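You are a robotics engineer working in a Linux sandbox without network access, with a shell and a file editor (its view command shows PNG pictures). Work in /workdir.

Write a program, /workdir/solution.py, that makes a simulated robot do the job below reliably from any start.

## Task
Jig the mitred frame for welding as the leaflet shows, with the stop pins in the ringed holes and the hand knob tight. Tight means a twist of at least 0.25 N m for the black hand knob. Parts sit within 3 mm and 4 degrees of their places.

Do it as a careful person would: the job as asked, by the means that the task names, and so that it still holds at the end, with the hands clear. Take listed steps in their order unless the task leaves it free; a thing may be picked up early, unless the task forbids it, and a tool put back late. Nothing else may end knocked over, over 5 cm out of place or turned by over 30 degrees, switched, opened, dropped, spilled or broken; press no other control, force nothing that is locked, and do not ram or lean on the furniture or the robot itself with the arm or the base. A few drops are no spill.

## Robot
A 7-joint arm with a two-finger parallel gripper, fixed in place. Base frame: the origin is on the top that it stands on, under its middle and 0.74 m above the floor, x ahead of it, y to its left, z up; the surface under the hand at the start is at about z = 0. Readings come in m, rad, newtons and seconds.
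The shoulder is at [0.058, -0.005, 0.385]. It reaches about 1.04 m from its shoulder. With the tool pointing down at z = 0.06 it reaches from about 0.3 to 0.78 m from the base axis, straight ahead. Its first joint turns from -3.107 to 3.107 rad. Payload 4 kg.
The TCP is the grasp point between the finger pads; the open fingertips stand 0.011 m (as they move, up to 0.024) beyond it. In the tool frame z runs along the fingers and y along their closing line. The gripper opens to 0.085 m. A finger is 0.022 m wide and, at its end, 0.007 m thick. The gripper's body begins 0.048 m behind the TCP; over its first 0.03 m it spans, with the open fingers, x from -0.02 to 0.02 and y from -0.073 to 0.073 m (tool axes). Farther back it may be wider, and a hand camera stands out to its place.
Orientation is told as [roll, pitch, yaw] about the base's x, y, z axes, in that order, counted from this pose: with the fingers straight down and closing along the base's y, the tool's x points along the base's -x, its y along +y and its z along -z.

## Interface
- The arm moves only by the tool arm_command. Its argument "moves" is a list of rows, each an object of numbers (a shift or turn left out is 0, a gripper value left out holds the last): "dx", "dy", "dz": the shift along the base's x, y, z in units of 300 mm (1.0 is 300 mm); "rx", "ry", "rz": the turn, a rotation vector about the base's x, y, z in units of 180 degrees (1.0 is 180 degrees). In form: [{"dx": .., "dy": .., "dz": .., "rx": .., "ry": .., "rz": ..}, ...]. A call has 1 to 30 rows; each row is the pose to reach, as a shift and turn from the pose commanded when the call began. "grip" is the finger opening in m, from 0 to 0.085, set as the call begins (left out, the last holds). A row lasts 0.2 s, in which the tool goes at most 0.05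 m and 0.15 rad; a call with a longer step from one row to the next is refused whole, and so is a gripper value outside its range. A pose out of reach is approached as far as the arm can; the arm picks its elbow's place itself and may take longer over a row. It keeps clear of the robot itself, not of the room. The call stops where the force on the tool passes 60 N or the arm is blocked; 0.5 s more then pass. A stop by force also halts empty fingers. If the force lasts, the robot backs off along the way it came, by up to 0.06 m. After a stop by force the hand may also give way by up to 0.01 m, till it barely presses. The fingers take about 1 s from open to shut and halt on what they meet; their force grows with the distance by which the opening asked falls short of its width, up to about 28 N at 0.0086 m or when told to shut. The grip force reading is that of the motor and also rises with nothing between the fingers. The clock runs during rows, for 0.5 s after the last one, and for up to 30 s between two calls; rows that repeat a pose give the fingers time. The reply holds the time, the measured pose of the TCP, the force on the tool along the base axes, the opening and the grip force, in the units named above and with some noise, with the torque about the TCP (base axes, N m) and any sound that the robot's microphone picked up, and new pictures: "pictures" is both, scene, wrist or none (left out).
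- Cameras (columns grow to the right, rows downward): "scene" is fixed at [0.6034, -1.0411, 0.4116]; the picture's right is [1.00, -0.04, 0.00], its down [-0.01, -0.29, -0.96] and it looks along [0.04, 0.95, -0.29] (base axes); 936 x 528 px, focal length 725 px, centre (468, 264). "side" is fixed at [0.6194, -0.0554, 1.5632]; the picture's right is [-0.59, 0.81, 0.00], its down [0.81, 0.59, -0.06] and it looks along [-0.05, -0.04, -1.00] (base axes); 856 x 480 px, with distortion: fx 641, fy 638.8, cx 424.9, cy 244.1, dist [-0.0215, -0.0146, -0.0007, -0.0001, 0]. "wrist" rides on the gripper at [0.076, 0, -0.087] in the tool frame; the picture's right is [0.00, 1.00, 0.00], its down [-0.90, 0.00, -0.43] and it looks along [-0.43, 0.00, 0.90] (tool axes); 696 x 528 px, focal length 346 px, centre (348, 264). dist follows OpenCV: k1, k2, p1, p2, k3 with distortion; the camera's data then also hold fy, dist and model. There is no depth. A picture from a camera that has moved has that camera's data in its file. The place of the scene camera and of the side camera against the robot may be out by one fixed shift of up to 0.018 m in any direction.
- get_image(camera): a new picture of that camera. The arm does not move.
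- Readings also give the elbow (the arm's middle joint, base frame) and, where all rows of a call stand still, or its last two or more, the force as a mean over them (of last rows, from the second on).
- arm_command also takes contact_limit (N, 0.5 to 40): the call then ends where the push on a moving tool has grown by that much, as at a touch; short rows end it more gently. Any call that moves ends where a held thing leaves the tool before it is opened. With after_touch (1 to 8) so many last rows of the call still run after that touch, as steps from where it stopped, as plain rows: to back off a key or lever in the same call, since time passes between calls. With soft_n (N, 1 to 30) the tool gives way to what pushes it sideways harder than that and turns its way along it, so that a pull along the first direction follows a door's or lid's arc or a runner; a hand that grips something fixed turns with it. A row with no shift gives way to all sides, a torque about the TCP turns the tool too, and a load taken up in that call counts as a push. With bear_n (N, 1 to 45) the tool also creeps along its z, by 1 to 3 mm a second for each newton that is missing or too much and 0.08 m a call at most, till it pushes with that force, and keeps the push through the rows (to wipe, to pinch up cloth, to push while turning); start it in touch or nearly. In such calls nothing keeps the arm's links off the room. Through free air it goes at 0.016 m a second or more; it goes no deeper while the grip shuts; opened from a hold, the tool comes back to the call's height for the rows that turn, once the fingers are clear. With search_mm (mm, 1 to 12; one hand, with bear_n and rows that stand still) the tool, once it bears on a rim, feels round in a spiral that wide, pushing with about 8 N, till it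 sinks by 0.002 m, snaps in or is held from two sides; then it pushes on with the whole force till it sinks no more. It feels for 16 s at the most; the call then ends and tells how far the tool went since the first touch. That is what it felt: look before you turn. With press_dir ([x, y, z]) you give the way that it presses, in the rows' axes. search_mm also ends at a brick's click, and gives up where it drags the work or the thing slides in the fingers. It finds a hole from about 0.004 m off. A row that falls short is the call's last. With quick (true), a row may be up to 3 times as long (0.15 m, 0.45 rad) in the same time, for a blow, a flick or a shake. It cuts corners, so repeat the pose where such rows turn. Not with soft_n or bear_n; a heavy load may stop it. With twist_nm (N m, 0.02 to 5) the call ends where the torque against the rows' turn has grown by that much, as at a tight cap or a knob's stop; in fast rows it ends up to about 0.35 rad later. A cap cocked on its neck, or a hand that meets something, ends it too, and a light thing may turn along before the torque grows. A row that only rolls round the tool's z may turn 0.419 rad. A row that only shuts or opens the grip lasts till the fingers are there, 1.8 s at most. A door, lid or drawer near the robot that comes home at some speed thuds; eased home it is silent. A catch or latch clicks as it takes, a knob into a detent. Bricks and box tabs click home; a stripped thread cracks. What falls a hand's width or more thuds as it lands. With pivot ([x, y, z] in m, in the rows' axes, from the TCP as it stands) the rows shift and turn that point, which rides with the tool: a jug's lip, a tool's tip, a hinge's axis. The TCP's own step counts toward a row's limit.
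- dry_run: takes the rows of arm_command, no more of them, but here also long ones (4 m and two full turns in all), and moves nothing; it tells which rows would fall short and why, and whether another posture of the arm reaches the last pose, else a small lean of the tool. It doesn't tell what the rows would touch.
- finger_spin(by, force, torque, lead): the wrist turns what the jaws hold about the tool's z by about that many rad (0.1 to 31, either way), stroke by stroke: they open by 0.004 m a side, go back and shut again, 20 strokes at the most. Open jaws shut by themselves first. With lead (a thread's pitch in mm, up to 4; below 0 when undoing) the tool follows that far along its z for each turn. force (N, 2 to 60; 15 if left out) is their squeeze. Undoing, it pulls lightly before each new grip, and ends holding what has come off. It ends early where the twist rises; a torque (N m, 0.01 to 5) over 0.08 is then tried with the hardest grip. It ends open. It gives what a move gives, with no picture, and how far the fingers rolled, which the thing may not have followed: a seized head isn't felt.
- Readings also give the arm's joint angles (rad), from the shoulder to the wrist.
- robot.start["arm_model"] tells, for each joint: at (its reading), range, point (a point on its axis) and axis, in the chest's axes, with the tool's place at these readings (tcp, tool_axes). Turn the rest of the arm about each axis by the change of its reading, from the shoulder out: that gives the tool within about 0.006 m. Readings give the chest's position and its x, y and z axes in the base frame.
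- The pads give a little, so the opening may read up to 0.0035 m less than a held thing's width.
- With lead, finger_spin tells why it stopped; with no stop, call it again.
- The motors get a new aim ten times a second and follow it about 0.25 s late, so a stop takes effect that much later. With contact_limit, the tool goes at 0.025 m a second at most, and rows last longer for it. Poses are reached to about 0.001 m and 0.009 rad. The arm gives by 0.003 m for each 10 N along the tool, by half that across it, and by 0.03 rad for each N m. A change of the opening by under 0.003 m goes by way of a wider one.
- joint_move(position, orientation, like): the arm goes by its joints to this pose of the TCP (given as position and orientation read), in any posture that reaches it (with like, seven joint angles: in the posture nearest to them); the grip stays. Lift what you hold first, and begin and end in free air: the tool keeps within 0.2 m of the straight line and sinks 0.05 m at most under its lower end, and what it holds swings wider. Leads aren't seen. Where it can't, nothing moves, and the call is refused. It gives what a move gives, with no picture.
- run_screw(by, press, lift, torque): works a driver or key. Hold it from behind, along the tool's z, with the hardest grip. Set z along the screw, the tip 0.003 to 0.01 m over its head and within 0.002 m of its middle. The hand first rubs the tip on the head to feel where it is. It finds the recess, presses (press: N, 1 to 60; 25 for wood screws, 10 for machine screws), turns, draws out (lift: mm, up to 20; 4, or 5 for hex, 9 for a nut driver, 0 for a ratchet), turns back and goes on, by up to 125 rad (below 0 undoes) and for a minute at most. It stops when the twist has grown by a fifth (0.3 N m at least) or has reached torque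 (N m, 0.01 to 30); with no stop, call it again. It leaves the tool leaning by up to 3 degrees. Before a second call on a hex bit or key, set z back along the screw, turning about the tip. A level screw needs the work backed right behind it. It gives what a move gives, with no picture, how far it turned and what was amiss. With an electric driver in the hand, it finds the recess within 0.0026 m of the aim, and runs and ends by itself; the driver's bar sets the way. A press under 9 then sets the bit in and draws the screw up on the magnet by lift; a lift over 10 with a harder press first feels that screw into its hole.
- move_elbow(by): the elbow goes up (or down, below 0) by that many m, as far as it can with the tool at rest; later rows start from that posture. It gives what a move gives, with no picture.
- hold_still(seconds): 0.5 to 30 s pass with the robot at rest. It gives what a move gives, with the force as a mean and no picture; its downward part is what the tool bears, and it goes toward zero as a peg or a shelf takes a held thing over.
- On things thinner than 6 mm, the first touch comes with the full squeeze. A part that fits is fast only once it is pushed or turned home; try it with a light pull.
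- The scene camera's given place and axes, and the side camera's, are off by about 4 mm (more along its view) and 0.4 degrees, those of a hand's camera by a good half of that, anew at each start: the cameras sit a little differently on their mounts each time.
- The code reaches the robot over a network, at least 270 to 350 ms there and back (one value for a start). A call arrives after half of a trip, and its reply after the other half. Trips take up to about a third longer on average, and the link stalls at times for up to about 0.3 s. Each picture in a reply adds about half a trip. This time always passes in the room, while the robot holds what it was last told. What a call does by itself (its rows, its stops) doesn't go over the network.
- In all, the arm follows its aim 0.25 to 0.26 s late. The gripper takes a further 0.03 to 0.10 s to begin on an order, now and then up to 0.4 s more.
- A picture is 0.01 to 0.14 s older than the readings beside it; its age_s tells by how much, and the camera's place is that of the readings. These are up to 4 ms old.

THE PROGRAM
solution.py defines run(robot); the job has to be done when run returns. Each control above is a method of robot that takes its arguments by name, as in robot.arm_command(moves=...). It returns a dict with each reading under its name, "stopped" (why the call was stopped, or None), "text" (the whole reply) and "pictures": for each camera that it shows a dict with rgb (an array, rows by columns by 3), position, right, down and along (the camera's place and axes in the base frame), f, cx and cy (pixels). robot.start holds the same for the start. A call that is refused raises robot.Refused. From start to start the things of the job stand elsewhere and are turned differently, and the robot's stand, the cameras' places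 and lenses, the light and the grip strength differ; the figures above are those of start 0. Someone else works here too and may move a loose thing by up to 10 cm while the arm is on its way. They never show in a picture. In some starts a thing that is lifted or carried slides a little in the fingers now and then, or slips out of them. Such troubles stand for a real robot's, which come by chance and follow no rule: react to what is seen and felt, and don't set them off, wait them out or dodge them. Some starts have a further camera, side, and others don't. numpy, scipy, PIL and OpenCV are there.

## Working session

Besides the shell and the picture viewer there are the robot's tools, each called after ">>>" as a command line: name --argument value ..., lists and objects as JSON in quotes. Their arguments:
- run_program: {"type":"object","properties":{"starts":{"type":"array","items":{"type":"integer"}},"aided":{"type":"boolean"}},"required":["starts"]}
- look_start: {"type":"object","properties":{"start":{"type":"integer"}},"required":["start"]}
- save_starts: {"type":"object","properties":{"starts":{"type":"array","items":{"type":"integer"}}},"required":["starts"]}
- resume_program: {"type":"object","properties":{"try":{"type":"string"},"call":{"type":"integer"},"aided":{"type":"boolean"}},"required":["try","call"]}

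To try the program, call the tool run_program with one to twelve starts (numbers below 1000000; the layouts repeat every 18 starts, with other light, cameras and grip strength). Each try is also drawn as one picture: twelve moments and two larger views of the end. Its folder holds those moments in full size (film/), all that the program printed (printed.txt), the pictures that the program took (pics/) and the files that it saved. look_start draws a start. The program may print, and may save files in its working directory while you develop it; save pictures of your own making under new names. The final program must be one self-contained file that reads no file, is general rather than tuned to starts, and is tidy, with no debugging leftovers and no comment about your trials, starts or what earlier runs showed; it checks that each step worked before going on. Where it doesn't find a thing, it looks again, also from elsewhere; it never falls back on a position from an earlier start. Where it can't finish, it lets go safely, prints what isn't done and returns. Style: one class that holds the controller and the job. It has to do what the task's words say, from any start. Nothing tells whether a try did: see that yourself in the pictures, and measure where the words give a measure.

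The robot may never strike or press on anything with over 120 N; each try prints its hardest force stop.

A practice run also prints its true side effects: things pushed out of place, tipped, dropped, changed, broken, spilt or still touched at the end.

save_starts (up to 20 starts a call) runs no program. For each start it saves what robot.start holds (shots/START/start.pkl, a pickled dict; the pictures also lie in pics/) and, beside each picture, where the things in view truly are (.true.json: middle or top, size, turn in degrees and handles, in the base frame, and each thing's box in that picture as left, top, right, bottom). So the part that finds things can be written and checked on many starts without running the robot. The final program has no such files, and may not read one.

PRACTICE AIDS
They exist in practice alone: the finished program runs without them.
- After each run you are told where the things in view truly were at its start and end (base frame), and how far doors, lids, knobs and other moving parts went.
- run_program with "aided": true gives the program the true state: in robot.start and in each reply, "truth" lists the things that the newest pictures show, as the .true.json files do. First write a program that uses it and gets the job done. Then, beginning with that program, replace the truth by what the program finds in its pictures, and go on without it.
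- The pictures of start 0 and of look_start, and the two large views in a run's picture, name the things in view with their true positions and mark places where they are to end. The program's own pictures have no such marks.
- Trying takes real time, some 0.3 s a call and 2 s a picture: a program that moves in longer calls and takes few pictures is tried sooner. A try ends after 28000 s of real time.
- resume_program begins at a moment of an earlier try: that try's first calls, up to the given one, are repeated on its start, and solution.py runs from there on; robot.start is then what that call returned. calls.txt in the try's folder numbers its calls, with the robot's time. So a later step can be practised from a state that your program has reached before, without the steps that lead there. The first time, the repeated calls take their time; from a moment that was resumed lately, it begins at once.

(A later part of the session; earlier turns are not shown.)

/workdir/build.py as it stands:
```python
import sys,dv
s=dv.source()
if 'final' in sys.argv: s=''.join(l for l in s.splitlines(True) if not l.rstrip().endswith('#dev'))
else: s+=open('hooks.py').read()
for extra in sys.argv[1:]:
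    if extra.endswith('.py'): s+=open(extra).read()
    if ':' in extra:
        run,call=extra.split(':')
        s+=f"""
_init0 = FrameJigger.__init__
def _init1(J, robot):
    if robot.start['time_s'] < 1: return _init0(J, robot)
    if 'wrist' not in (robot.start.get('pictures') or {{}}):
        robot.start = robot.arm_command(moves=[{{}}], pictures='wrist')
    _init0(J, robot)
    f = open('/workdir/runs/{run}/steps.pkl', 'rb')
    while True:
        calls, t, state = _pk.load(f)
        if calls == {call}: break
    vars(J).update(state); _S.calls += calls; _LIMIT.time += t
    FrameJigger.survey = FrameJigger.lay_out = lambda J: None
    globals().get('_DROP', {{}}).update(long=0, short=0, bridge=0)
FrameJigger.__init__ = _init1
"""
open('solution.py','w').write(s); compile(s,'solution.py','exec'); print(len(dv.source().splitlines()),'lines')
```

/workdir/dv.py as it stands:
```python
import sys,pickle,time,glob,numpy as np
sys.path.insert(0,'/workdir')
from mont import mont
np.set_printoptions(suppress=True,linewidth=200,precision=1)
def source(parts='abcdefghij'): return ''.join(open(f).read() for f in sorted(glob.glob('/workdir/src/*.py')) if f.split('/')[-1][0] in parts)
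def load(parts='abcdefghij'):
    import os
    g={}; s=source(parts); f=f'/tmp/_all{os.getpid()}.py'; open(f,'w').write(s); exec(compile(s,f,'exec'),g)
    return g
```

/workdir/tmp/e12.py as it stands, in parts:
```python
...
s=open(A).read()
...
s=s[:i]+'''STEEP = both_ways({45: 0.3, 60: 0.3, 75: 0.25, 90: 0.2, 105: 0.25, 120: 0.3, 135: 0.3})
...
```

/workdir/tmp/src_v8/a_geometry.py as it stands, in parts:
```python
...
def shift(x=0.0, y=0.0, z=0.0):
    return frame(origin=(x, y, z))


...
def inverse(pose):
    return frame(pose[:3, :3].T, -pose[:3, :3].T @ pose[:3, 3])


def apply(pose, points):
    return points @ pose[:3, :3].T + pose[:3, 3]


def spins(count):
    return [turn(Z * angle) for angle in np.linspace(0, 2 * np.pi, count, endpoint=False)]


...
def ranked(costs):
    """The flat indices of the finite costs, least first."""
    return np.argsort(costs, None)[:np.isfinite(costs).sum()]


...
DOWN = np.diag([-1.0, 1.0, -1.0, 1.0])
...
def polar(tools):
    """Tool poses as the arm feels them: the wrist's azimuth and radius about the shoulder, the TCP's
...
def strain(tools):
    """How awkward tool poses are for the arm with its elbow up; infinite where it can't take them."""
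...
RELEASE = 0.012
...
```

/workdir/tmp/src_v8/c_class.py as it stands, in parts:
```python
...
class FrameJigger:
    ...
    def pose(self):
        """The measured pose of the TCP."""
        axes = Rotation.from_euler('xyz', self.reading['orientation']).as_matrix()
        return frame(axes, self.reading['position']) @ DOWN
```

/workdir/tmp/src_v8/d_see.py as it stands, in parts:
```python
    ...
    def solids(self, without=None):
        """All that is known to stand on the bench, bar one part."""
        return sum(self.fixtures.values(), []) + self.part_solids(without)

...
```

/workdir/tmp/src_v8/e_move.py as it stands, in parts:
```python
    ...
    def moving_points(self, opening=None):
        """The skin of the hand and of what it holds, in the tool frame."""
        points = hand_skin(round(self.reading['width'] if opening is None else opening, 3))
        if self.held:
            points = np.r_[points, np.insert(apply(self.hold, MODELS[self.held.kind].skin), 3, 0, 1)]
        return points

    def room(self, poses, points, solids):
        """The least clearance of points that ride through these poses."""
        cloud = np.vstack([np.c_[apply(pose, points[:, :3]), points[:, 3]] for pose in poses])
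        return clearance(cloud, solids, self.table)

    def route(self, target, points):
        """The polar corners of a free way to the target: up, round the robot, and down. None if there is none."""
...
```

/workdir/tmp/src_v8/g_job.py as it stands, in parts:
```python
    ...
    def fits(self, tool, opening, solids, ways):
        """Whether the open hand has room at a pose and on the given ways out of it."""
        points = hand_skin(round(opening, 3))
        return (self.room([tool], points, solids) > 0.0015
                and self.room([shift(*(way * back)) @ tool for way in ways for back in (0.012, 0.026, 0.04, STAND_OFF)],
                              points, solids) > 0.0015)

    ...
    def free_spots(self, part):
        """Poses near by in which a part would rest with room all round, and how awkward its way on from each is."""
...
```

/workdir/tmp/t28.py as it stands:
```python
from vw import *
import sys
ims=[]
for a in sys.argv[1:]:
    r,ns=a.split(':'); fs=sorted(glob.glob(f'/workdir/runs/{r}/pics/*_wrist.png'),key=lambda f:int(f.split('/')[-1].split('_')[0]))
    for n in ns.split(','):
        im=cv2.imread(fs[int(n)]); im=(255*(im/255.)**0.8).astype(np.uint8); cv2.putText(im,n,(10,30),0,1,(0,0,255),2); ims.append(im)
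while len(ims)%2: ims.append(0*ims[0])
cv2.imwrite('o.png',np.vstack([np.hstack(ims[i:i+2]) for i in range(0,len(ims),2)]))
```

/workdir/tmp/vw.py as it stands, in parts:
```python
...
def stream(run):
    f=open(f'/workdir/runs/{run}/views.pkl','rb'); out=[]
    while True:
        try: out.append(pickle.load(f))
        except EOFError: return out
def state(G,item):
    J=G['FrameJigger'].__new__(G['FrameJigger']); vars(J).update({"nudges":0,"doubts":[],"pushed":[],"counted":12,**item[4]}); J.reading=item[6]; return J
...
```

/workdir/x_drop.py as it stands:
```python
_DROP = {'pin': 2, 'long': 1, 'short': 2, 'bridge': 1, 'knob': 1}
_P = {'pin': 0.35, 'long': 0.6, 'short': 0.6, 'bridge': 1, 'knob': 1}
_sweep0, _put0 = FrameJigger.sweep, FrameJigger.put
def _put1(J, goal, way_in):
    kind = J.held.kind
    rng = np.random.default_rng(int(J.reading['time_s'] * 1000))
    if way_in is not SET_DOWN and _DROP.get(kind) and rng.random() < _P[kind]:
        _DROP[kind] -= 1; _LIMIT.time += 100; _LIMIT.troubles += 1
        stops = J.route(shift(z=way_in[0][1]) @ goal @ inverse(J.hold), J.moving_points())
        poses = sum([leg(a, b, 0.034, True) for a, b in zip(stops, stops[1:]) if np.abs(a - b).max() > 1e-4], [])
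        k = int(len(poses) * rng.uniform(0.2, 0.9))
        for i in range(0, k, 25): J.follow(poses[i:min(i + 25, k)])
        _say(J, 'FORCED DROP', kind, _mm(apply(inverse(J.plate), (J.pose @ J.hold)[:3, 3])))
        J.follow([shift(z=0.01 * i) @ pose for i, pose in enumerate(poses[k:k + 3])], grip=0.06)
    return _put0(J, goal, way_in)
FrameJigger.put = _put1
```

```bash
cd /workdir; cp tmp/final_v8.py solution.py; for r in 112 121 123 125; do echo "=== $r"; grep -v "^  File\|^    [a-z~ ]\|^Trace" runs/031_start$r/dev.txt | tail -24 | cut -c1-210; done
```

```text
=== 112
[ 951.9 c498 v85] inspect short (324.1,66.4,13.4) moved(-3.1,-0.1,0.0) q0.81 err(-0.0,0.3,0.4) tilt 0/180 dyaw -0.3 known 12
[ 951.9 c499 v85]  plan short lean0 roll-24 grip(30.0,0.0,20.0) open43 slide0 goal(124.7,-0.0,12.5) err(-0.0,0.3,0.4) tilt 0/180 dyaw -0.3
[ 957.5 c502 v86]  plan short lean0 roll-24 grip(30.0,0.0,20.0) open43 slide0 goal(124.7,-0.0,12.5) err(-0.2,0.4,0.4) tilt 0/180 dyaw -0.2
[ 969.7 c509 v86]  picked w 0.0248 T [-0.03, -0.08, 0.03]
[ 977.1 c511 v86] FORCED DROP short (198.6,-0.8,66.9)
   TROUBLE the short slipped from the fingers c512
[ 990.3 c520 v88]  mitres 0.38
[ 990.3 c520 v88] inspect short (327.5,90.3,130.0) moved(38.4,-20.5,-116.6) q0.27 SIDE err(9.2,5.4,-22.6) tilt 0/89 dyaw 7.5 known 12
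[1005.0 c527 v90] inspect short (365.9,69.8,13.4) NOT FOUND known 11
[1012.6 c530 v90]  unwound [0.113, 0.956, -0.208, 1.386, 0.141, 1.398, 0.661]
[1046.0 c546 v98] searched; lacks []
[1059.3 c552 v100] inspect short (372.2,53.7,13.4) NOT FOUND known 11
[1069.0 c556 v100]  unwound [0.314, 0.963, 0.265, 1.374, -0.175, 1.422, 0.159]
[1109.1 c576 v110] searched; lacks []
[1122.7 c582 v112] inspect short (372.3,60.7,13.4) NOT FOUND known 11
[1131.4 c586 v112]  unwound [0.36, 0.969, 0.309, 1.372, -0.202, 1.424, 0.187]
[1164.7 c602 v120] searched; lacks []
[1199.0 c608 v122] inspect short (372.8,53.9,13.4) NOT FOUND known 11
[1208.7 c612 v122]  unwound [0.339, 0.963, 0.309, 1.381, -0.206, 1.422, 0.183]
[1248.2 c632 v132] searched; lacks []
    FrameJigger(robot).run()
<run_path>._Abort: dev abort

real 1502 cpu 224 calls 632 views 132
=== 121
[ 412.0 c205 v46]  plan pin None err(-0.3,0.1,-0.9) tilt 90/90
[ 422.4 c211 v48] inspect pin (266.3,239.3,29.8) moved(0.4,-0.5,4.0) q0.89 err(-0.3,-0.2,-0.2) tilt 0/0 known 12
[ 422.4 c212 v48]  plan pin lean0 roll-5 grip(0.0,0.0,22.0) open43 slide0 goal(-100.0,100.0,10.0) err(-0.3,-0.2,-0.2) tilt 0/0
[ 427.2 c215 v49]  plan pin lean0 roll-3 grip(0.0,0.0,22.0) open43 slide0 goal(-100.0,100.0,10.0) err(-0.2,-0.2,-0.2) tilt 0/0
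[ 444.9 c227 v49]  picked w 0.0248 T [0.02, -0.02, -0.03]
[ 449.7 c229 v50]  held saw(0.0,0.1) -0.8deg q0.99 kept err(-0.2,-0.2,-0.2) tilt 0/0
[ 456.4 c233 v50]  let go (-99.8,100.4,13.0)
[ 470.0 c241 v52] inspect pin (227.4,307.6,29.8) moved(0.2,-0.1,-0.0) q0.94 err(-0.4,0.5,-0.2) tilt 0/0 known 12
[ 470.0 c242 v52]  plan pin lean0 roll-0 grip(0.0,-0.0,22.0) open43 slide0 goal(-150.0,0.0,10.0) err(-0.4,0.5,-0.2) tilt 0/0
[ 475.4 c245 v53]  plan pin lean0 roll-1 grip(0.0,0.0,22.0) open43 slide0 goal(-150.0,0.0,10.0) err(-0.2,0.5,-0.2) tilt 0/0
[ 487.0 c252 v53]  picked w 0.0245 T [0.01, -0.03, -0.02]
[ 492.1 c254 v54]  held saw(-0.4,0.1) -1.0deg q0.98 kept err(0.0,0.3,-0.2) tilt 0/1
[ 497.5 c257 v54]  let go (-150.0,0.4,10.4)
[ 509.2 c265 v56] inspect pin (494.7,117.1,12.1) NOT FOUND known 11
[ 516.3 c268 v56]  unwound [0.578, 0.777, 0.051, 1.812, 0.45, 0.705, 0.129]
[ 554.1 c288 v66] searched; lacks ['pin']
[ 562.0 c291 v66]  unwound [1.22, 0.195, 0.127, 2.037, -0.122, 0.305, 0.124]
[ 593.8 c307 v74] searched; lacks ['pin']
[ 600.0 c310 v74]  unwound [0.97, 0.414, 0.197, 1.55, -0.14, 0.723, 0.112]
[ 637.7 c330 v84] searched; lacks ['pin']
    FrameJigger(robot).run()
<run_path>._Abort: dev abort

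real 993 cpu 181 calls 330 views 84
=== 123
[1345.4 c709 v120] FORCED DROP knob (27.1,-9.4,79.9)
   TROUBLE the knob slipped from the fingers c710
[1358.6 c718 v122] inspect knob (386.4,71.5,142.8) moved(23.2,-75.7,-86.1) q0.79 err(0.6,-0.2,0.7) tilt 180/180 known 12
[1376.6 c724 v124] inspect knob (409.6,-4.2,56.7) moved(0.2,0.2,1.9) q0.69 err(0.8,-0.0,2.6) tilt 179/180 known 12
[1376.6 c724 v124]  plan knob None err(0.8,-0.0,2.6) tilt 179/180
[1376.6 c725 v124]  plan knob lean39 roll-151 grip(12.2,0.1,-16.5) open48 slide0 goal(147.7,-197.8,-21.5) err(0.8,-0.0,2.6) tilt 179/180
[1405.0 c729 v125]  plan knob lean40 roll-152 grip(12.2,0.1,-16.4) open48 slide0 goal(147.7,-197.8,-21.5) err(0.7,0.1,2.6) tilt 179/180
[1423.5 c739 v125]  picked w 0.0366 T [-0.01, 0.01, 0.01]
[1446.3 c750 v125]  let go (148.3,-198.1,-20.5)
[1461.8 c759 v127] inspect knob (350.2,-170.7,22.3) NOT FOUND known 11
[1473.5 c763 v127]  unwound [0.066, 0.639, 0.279, 2.192, 0.337, 0.476, 0.108]
[1506.0 c779 v135] searched; lacks []
[1533.0 c785 v137] inspect knob (347.5,-179.6,20.2) NOT FOUND known 11
[1543.1 c788 v137]  unwound [-0.093, 0.634, 0.115, 2.185, 0.522, 0.508, -0.068]
[1581.9 c808 v147] searched; lacks ['knob']
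[1599.4 c811 v147]  unwound [-1.117, 0.195, 0.003, 2.037, 0.002, 0.304, 0.002]
[1631.9 c827 v155] searched; lacks []
[1660.9 c833 v157] inspect knob (347.6,-180.4,20.2) NOT FOUND known 11
[1670.9 c836 v157]  unwound [-0.086, 0.639, 0.124, 2.176, 0.506, 0.513, -0.054]
[1711.2 c856 v167] searched; lacks []
    FrameJigger(robot).run()
<run_path>._Abort: dev abort

real 1983 cpu 354 calls 856 views 167
=== 125
[1498.0 c747 v138] inspect knob (349.6,419.3,34.7) moved(-3.2,2.1,-21.1) q0.97 err(-0.5,0.3,-0.4) tilt 0/0 known 12
[1510.2 c753 v140] inspect knob (346.5,421.3,13.6) moved(-0.1,-0.2,-0.0) q0.96 err(-0.7,0.1,-0.4) tilt 0/0 known 12
[1510.2 c754 v140]  plan knob lean0 roll3 grip(0.0,-0.0,21.0) open59 slide0 goal(-0.0,-0.0,58.0) err(-0.7,0.1,-0.4) tilt 0/0
   TROUBLE the knob is no longer where it was c756
[1526.7 c762 v143] inspect knob (346.3,421.1,13.6) moved(16.7,-54.1,0.0) q0.88 err(0.1,-0.0,-0.4) tilt 0/0 known 12
[1526.7 c763 v143]  plan knob lean0 roll8 grip(-0.0,0.0,21.0) open59 slide0 goal(-0.0,-0.0,58.0) err(0.1,-0.0,-0.4) tilt 0/0
[1534.3 c766 v144]  plan knob lean0 roll8 grip(0.0,-0.0,21.0) open59 slide0 goal(-0.0,-0.0,58.0) err(0.2,0.0,-0.4) tilt 0/0
[1547.7 c774 v144]  picked w 0.043 T [-0.02, -0.03, -0.01]
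[1552.0 c775 v144] FORCED DROP knob (-13.3,22.3,80.1)
   TROUBLE the knob slipped from the fingers c776
[1565.1 c784 v146] inspect knob (420.5,39.0,141.9) moved(-54.6,72.0,-86.3) q0.67 err(-0.1,-0.0,-0.4) tilt 180/180 known 12
[1592.7 c790 v148] inspect knob (365.9,111.0,55.6) moved(-0.0,-0.2,0.0) q0.74 err(-0.1,-0.2,-0.4) tilt 180/180 known 12
[1592.7 c790 v148]  plan knob None err(-0.1,-0.2,-0.4) tilt 180/180
[1592.7 c791 v148]  plan knob lean36 roll-42 grip(-11.8,-0.9,-17.1) open53 slide0 goal(-340.4,240.6,-21.5) err(-0.1,-0.2,-0.4) tilt 180/180
[1617.4 c794 v149]  plan knob lean36 roll-46 grip(-11.9,0.2,-17.0) open59 slide0 goal(-340.4,240.6,-21.5) err(-0.1,-0.3,-0.4) tilt 180/180
[1634.2 c803 v149]  picked w 0.0369 T [0.0, 0.0, -0.01]
   TROUBLE no free way was found c803
   TROUBLE no free way was found c804
   TROUBLE no free way was found c805
   TROUBLE no free way was found c806
   TROUBLE a step kept going wrong c806
   TROUBLE no free way was found c807
[1661.2 c809 v149]  let go (-89.8,11.1,15.6)
real 2015 cpu 430 calls 812 views 149
```

```bash
cd /workdir/tmp; python3 t28.py 031_start112:87,88,99,100 >/dev/null; cp o.png o1.png; python3 t28.py 031_start121:55,56 031_start123:126,127 031_start123:136,137; cp o.png o2.png; grep -n "FORCED\|inspect pin" ../runs/031_start121/dev.txt | cut -c1-170; cat > t51.py <<'EOF'
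from vw import *
G=dv.load(); globals().update(G); np.set_printoptions(suppress=True,precision=3,linewidth=200)
f=open('/workdir/runs/031_start125/steps.pkl','rb'); st=[]
while True:
    try: st.append(pickle.load(f))
    except EOFError: break
print([s[0] for s in st[-8:]])
S=stream('031_start125'); J=state(G,S[-1]); vars(J).update([s for s in st if s[0]==803][0][2])
print(J.held.kind,J.held.pose[:3,3],J.width)
tool=shift(z=0.061)@J.held.pose@inverse(J.hold)
print('tool',polar(tool),strain(tool), J.held.pose, J.hold)
print(J.fixtures.keys(), J.leaflet[:3,3], apply(J.plate,np.array([-.3404,.2406,-.0215])))
EOF
python3 t51.py
```

```text
6:[ 119.7 c43 v16] inspect pin (310.4,-112.7,29.8) moved(-0.2,0.1,-0.0) q0.98 err(0.2,0.4,-0.2) tilt 0/0 known 12
13:[ 162.3 c69 v20] inspect pin (381.8,134.3,29.8) moved(0.1,0.1,0.0) q0.97 err(-0.1,-0.5,-0.2) tilt 0/0 known 12
17:[ 188.8 c85 v21] FORCED DROP pin (-170.2,54.8,48.6)
19:[ 201.6 c94 v23] inspect pin (475.9,100.7,112.9) moved(-94.0,8.7,-83.1) q0.38 err(-30.1,-17.6,-42.2) tilt 180/0 known 12
21:[ 215.6 c101 v25] inspect pin (381.9,109.4,29.8) moved(30.1,17.7,42.0) q0.97 err(-0.0,0.0,-0.2) tilt 0/0 known 12
25:[ 238.8 c114 v26] FORCED DROP pin (-72.6,90.7,89.8)
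27:[ 250.9 c123 v28] inspect pin (575.2,33.7,153.1) moved(-143.1,255.0,-123.3) q0.98 err(0.1,0.7,-0.2) tilt 0/0 known 11
30:[ 308.5 c148 v38] inspect pin (477.2,384.8,29.8) moved(-0.2,-0.3,-0.0) q0.92 err(-0.0,-0.5,-0.2) tilt 0/0 known 11
38:[ 362.7 c177 v42] inspect pin (431.6,288.8,29.8) moved(0.5,-0.3,0.0) q0.99 err(0.1,0.5,-0.2) tilt 0/0 known 12
45:[ 412.0 c205 v46] inspect pin (494.7,117.2,12.1) moved(-0.0,-0.1,-0.0) q0.54 err(-0.3,0.1,-0.9) tilt 90/90 known 12
47:[ 422.4 c211 v48] inspect pin (266.3,239.3,29.8) moved(0.4,-0.5,4.0) q0.89 err(-0.3,-0.2,-0.2) tilt 0/0 known 12
54:[ 470.0 c241 v52] inspect pin (227.4,307.6,29.8) moved(0.2,-0.1,-0.0) q0.94 err(-0.4,0.5,-0.2) tilt 0/0 known 12
61:[ 509.2 c265 v56] inspect pin (494.7,117.1,12.1) NOT FOUND known 11
[720, 738, 756, 776, 803, 804, 805, 806]
knob [0.366 0.111 0.056] 0.041
tool [ 0.621  0.139  0.134  0.53  -0.267  2.675] inf [[ 0.992  0.124 -0.     0.366]
 [ 0.124 -0.992 -0.     0.111]
 [-0.     0.    -1.     0.056]
 [ 0.     0.     0.     1.   ]] [[-0.804  0.024  0.593  0.001]
 [-0.03  -1.    -0.    -0.   ]
 [ 0.593 -0.018  0.805  0.021]
 [ 0.     0.     0.     1.   ]]
dict_keys(['stand', 'plate', 'leaflet', 'wall', 'rack', 'cradle', 'clutter']) [0.628 0.283 0.001] [0.35 0.45 0.02]
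```

View /workdir/tmp/o1.png

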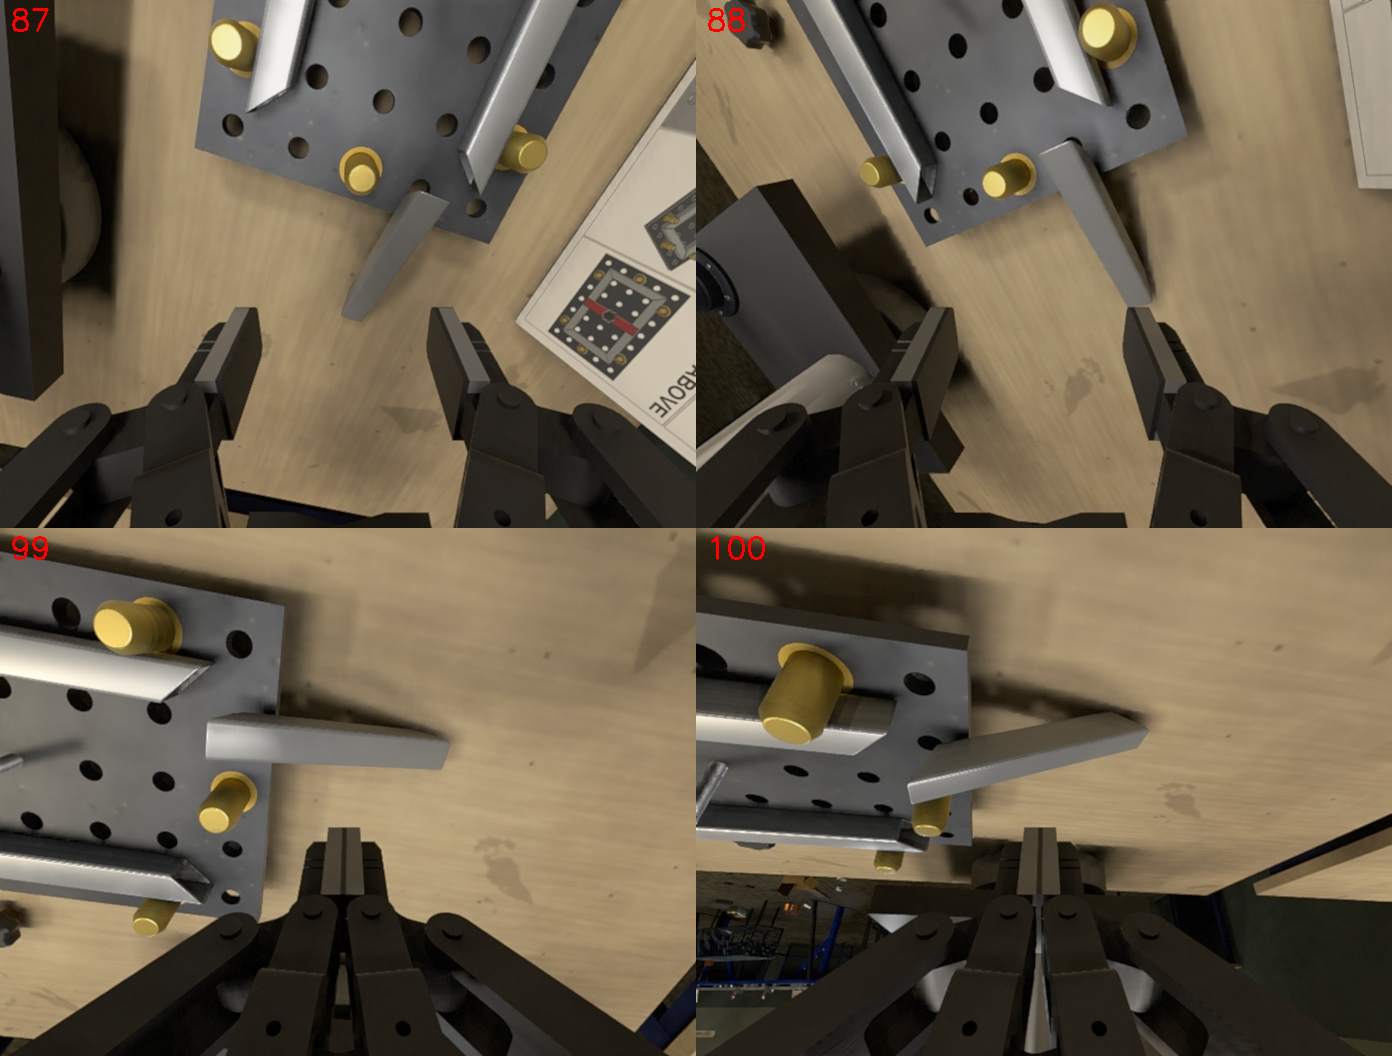

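View /workdir/tmp/o2.png

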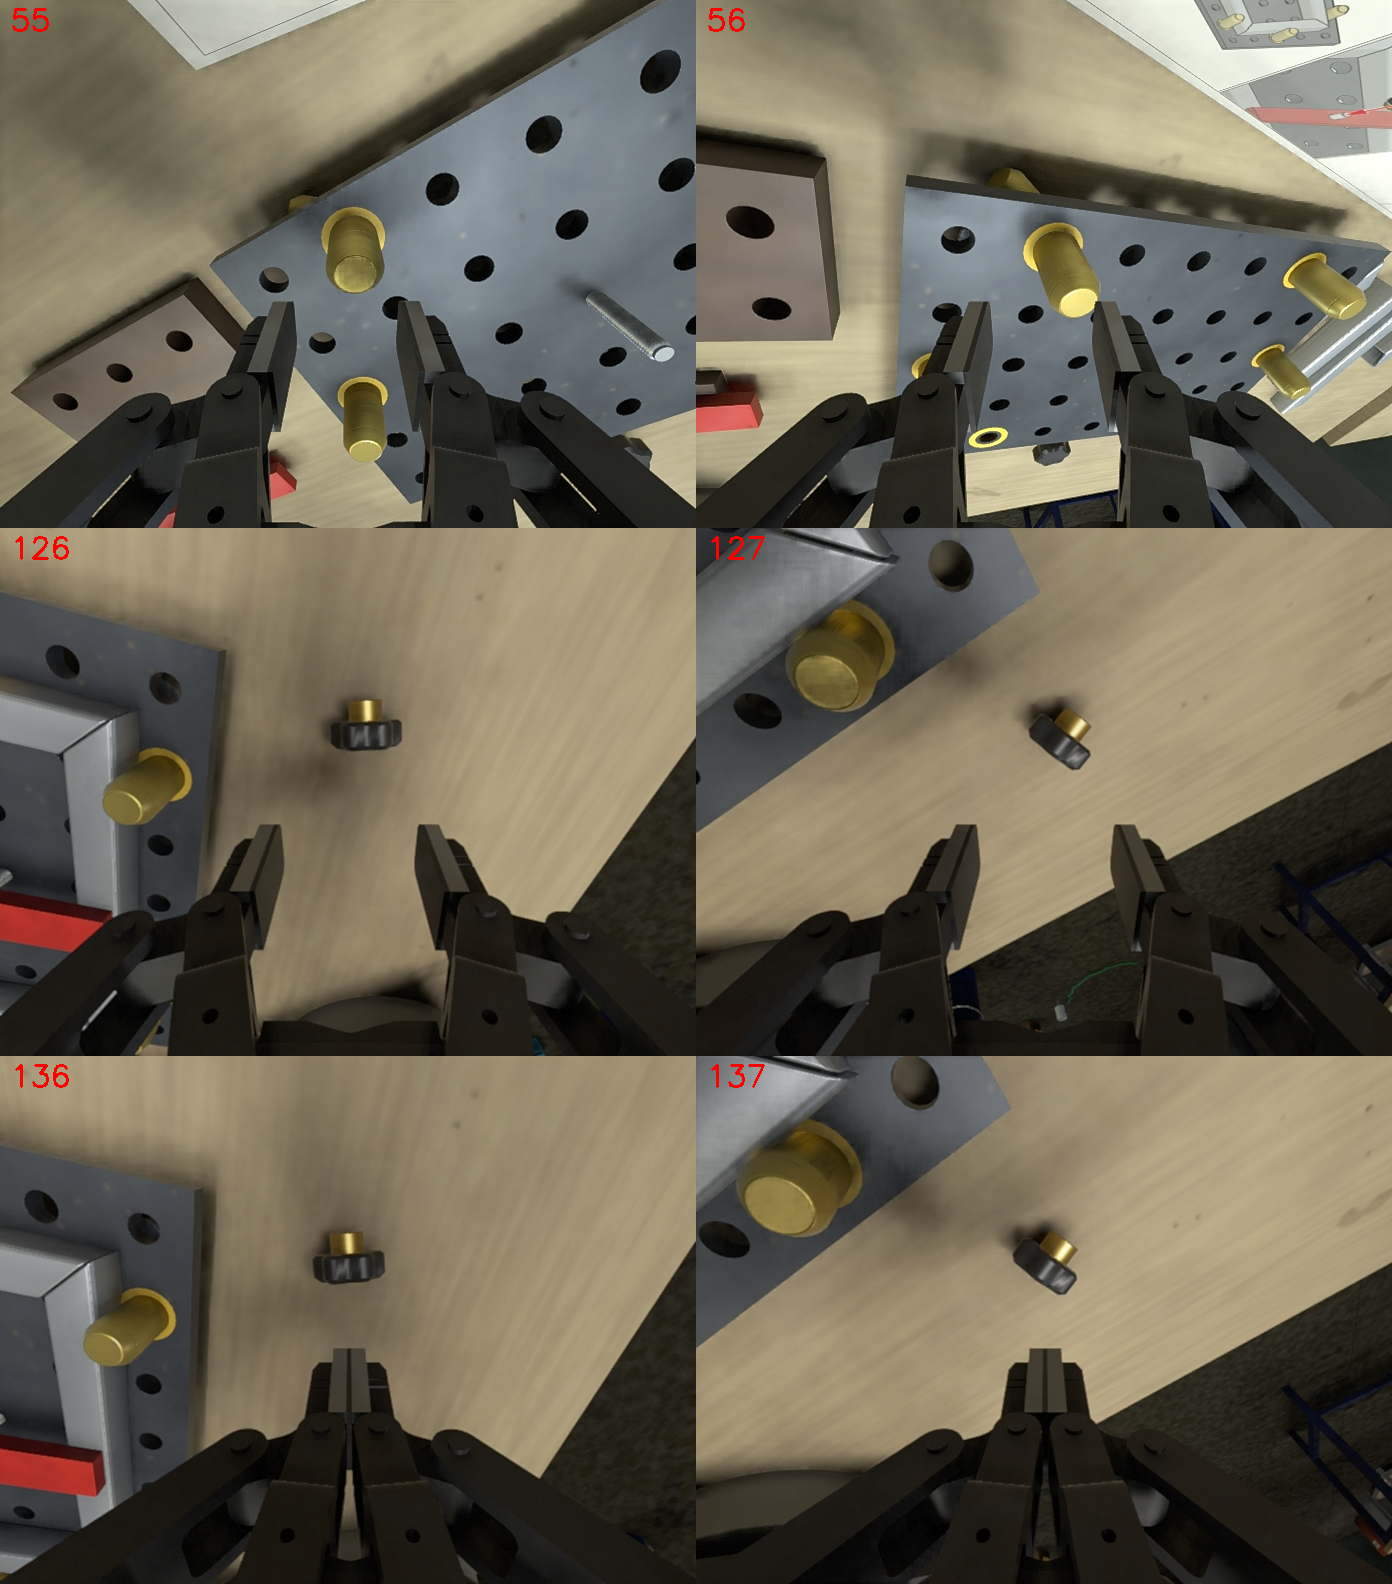

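```bash
cd /workdir; python3 build.py >/dev/null; cp tmp/final_v8.py solution.py; cd tmp; python3 t37.py knob 031_start123:126-127 031_start123:136-137 & python3 t37.py pin 031_start121:55-56 031_start121:45-46; wait; cat t13.py
```

```text
031_start121:55-56 {'name': 'stop pin', 'centre': [0.488, 0.116, 0.012], 'size': [0.025, 0.025, 0.06], 'yaw': -173.0, 'tilt': 90, 'foot_top_z': [-0.002, 0.027]}
031_start121:45-46 {'name': 'stop pin', 'centre': [0.495, 0.117, 0.013], 'size': [0.025, 0.025, 0.06], 'yaw': -173.0, 'tilt': 90, 'foot_top_z': [-0.005, 0.03]}
031_start123:126-127 {'name': 'black hand knob', 'centre': [0.347, -0.18, 0.019], 'size': [0.041, 0.043, 0.028], 'yaw': -124.0, 'tilt': 79, 'foot_top_z': [-0.012, 0.05]}
  0.30 start [7.33  0.5   1.234] zz 0.00 -> [ 0.546 -0.985 -1.023] zz 0.17 share 0.91 seen 2.0 sup [0.998 1.98 ] over 1.00 admits True sup2 [0.998 1.98 ]
  0.21 start [-2.     3.    -2.266] zz 0.57 -> [-6.038  1.762 -2.266] zz 0.57 share 0.34 seen 2.0 sup [0.617 2.   ] over 0.00 admits True sup2 [0.617 2.   ]
  0.14 start [ 3.    -2.    -2.266] zz 0.57 -> [ 4.414  0.279 -2.267] zz 0.57 share 0.25 seen 2.0 sup [0.56 2.  ] over 0.00 admits True sup2 [0.56 2.  ]
  0.13 start [-1.33   0.5   -2.266] zz 0.57 -> [ 2.008 -0.709 -2.267] zz 0.57 share 0.31 seen 2.0 sup [0.411 2.   ] over 0.00 admits True sup2 [0.411 2.   ]
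  0.12 start [ 0.5   -1.33  -2.266] zz 0.57 -> [ 0.853 -1.081 -2.266] zz 0.57 share 0.20 seen 2.0 sup [0.629 2.   ] over 0.00 admits True sup2 [0.629 2.   ]
  0.12 start [ 3.     3.    -4.266] zz 1.00 -> [ 1.569  0.488 -4.266] zz 1.00 share 0.27 seen 2.0 sup [0.438 2.   ] over 0.00 admits True sup2 [0.438 2.   ]
031_start123:136-137 {'name': 'black hand knob', 'centre': [0.347, -0.18, 0.019], 'size': [0.041, 0.043, 0.028], 'yaw': -124.0, 'tilt': 79, 'foot_top_z': [-0.012, 0.05]}
  0.30 start [ 5.5   -1.33   1.234] zz 0.00 -> [ 0.689 -0.558 -0.005] zz 0.19 share 0.90 seen 2.0 sup [0.999 1.987] over 1.00 admits True sup2 [0.999 1.987]
  0.22 start [-2.     3.    -2.266] zz 0.57 -> [-5.855  1.597 -2.266] zz 0.57 share 0.38 seen 2.0 sup [0.579 2.   ] over 0.00 admits True sup2 [0.579 2.   ]
  0.21 start [7.33  0.5   1.234] zz 0.00 -> [ 1.338 -0.921  0.001] zz 0.15 share 0.82 seen 2.0 sup [0.986 1.962] over 1.00 admits True sup2 [0.986 1.962]
  0.16 start [-1.33   5.5   -2.266] zz 0.57 -> [-4.647  1.522 -2.267] zz 0.57 share 0.32 seen 2.0 sup [0.488 2.   ] over 0.00 admits True sup2 [0.488 2.   ]
  0.16 start [ 3.    -2.    -2.266] zz 0.57 -> [ 1.263 -1.044 -2.267] zz 0.57 share 0.28 seen 2.0 sup [0.556 2.   ] over 0.00 admits True sup2 [0.556 2.   ]
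  0.14 start [ 3.     3.    -4.266] zz 1.00 -> [ 1.461  0.358 -4.266] zz 1.00 share 0.31 seen 2.0 sup [0.444 2.   ] over 0.00 admits True sup2 [0.444 2.   ]
from vw import *
G=dv.load(); globals().update(G)
ims=[]
for a in sys.argv[1:]:
  r,ns=a.split(':'); S=stream(r)
  for n in map(int,ns.split(',')):
    J=state(G,S[min(n,len(S)-1)]); v=view(G,r,S[n-1],J)
    ims.append(cv2.resize(draw(G,v,[(MODELS[p.kind].hulls,p.pose,(0,0,255)) for p in J.parts]),None,fx=0.72,fy=0.72,interpolation=cv2.INTER_AREA))
while len(ims)%3: ims.append(0*ims[0])
cv2.imwrite('o.png',np.vstack([np.hstack(ims[i:i+3]) for i in range(0,len(ims),3)]))
```

```bash
cd /workdir/tmp; cat >> t51.py <<'EOF'
from scipy.spatial.transform import Rotation
def at(J,tool,w): J.reading=dict(J.reading,position=tool[:3,3],orientation=Rotation.from_matrix((tool@DOWN)[:3,:3]).as_euler('xyz'),width=w)
tools=[J.held.pose@s@inverse(J.hold) for s in spins(24)]
tool=min(tools,key=lambda t:abs(polar(t)[5]-np.radians(-46))); tool=shift(z=0.061)@tool
print('tool',polar(tool),strain(tool)); at(J,tool,0.0369)
pts=J.moving_points(); print('room here',J.room([tool],pts,J.solids()))
for z in (0.02,0.05,0.1,0.15,0.2,0.28): print(z,strain(shift(z=z)@tool),J.room([shift(z=z)@tool],pts,J.solids()))
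spots,costs=J.free_spots(J.held); T=np.array(spots)@inverse(J.hold); c=costs+strain(T)
for i in ranked(c)[:40:3]:
    t=shift(z=0.03)@T[i]; print(spots[i][:3,3],f'{c[i]:.2f}',polar(t),f'{J.room([t],pts,J.solids()):.3f}',J.fits(T[i],J.width+RELEASE,J.solids(),[Z]),J.route(t,pts) is not None)
EOF
python3 t51.py | tail -24
```

```text
[720, 738, 756, 776, 803, 804, 805, 806]
knob [0.366 0.111 0.056] 0.041
tool [ 0.621  0.139  0.134  0.53  -0.267  2.675] inf [[ 0.992  0.124 -0.     0.366]
 [ 0.124 -0.992 -0.     0.111]
 [-0.     0.    -1.     0.056]
 [ 0.     0.     0.     1.   ]] [[-0.804  0.024  0.593  0.001]
 [-0.03  -1.    -0.    -0.   ]
 [ 0.593 -0.018  0.805  0.021]
 [ 0.     0.     0.     1.   ]]
dict_keys(['stand', 'plate', 'leaflet', 'wall', 'rack', 'cradle', 'clutter']) [0.628 0.283 0.001] [0.35 0.45 0.02]
tool [-0.097  0.431  0.134 -0.415  0.424 -0.796] 0.5994981589912838
room here 0.03
0.02 0.5994981536463528 0.03
0.05 0.599498124487017 0.03
0.1 0.599498055254535 0.03
0.15 0.5994980084041569 0.03
0.2 0.5994979911419092 0.03
0.28 0.5994979951910172 0.03
```

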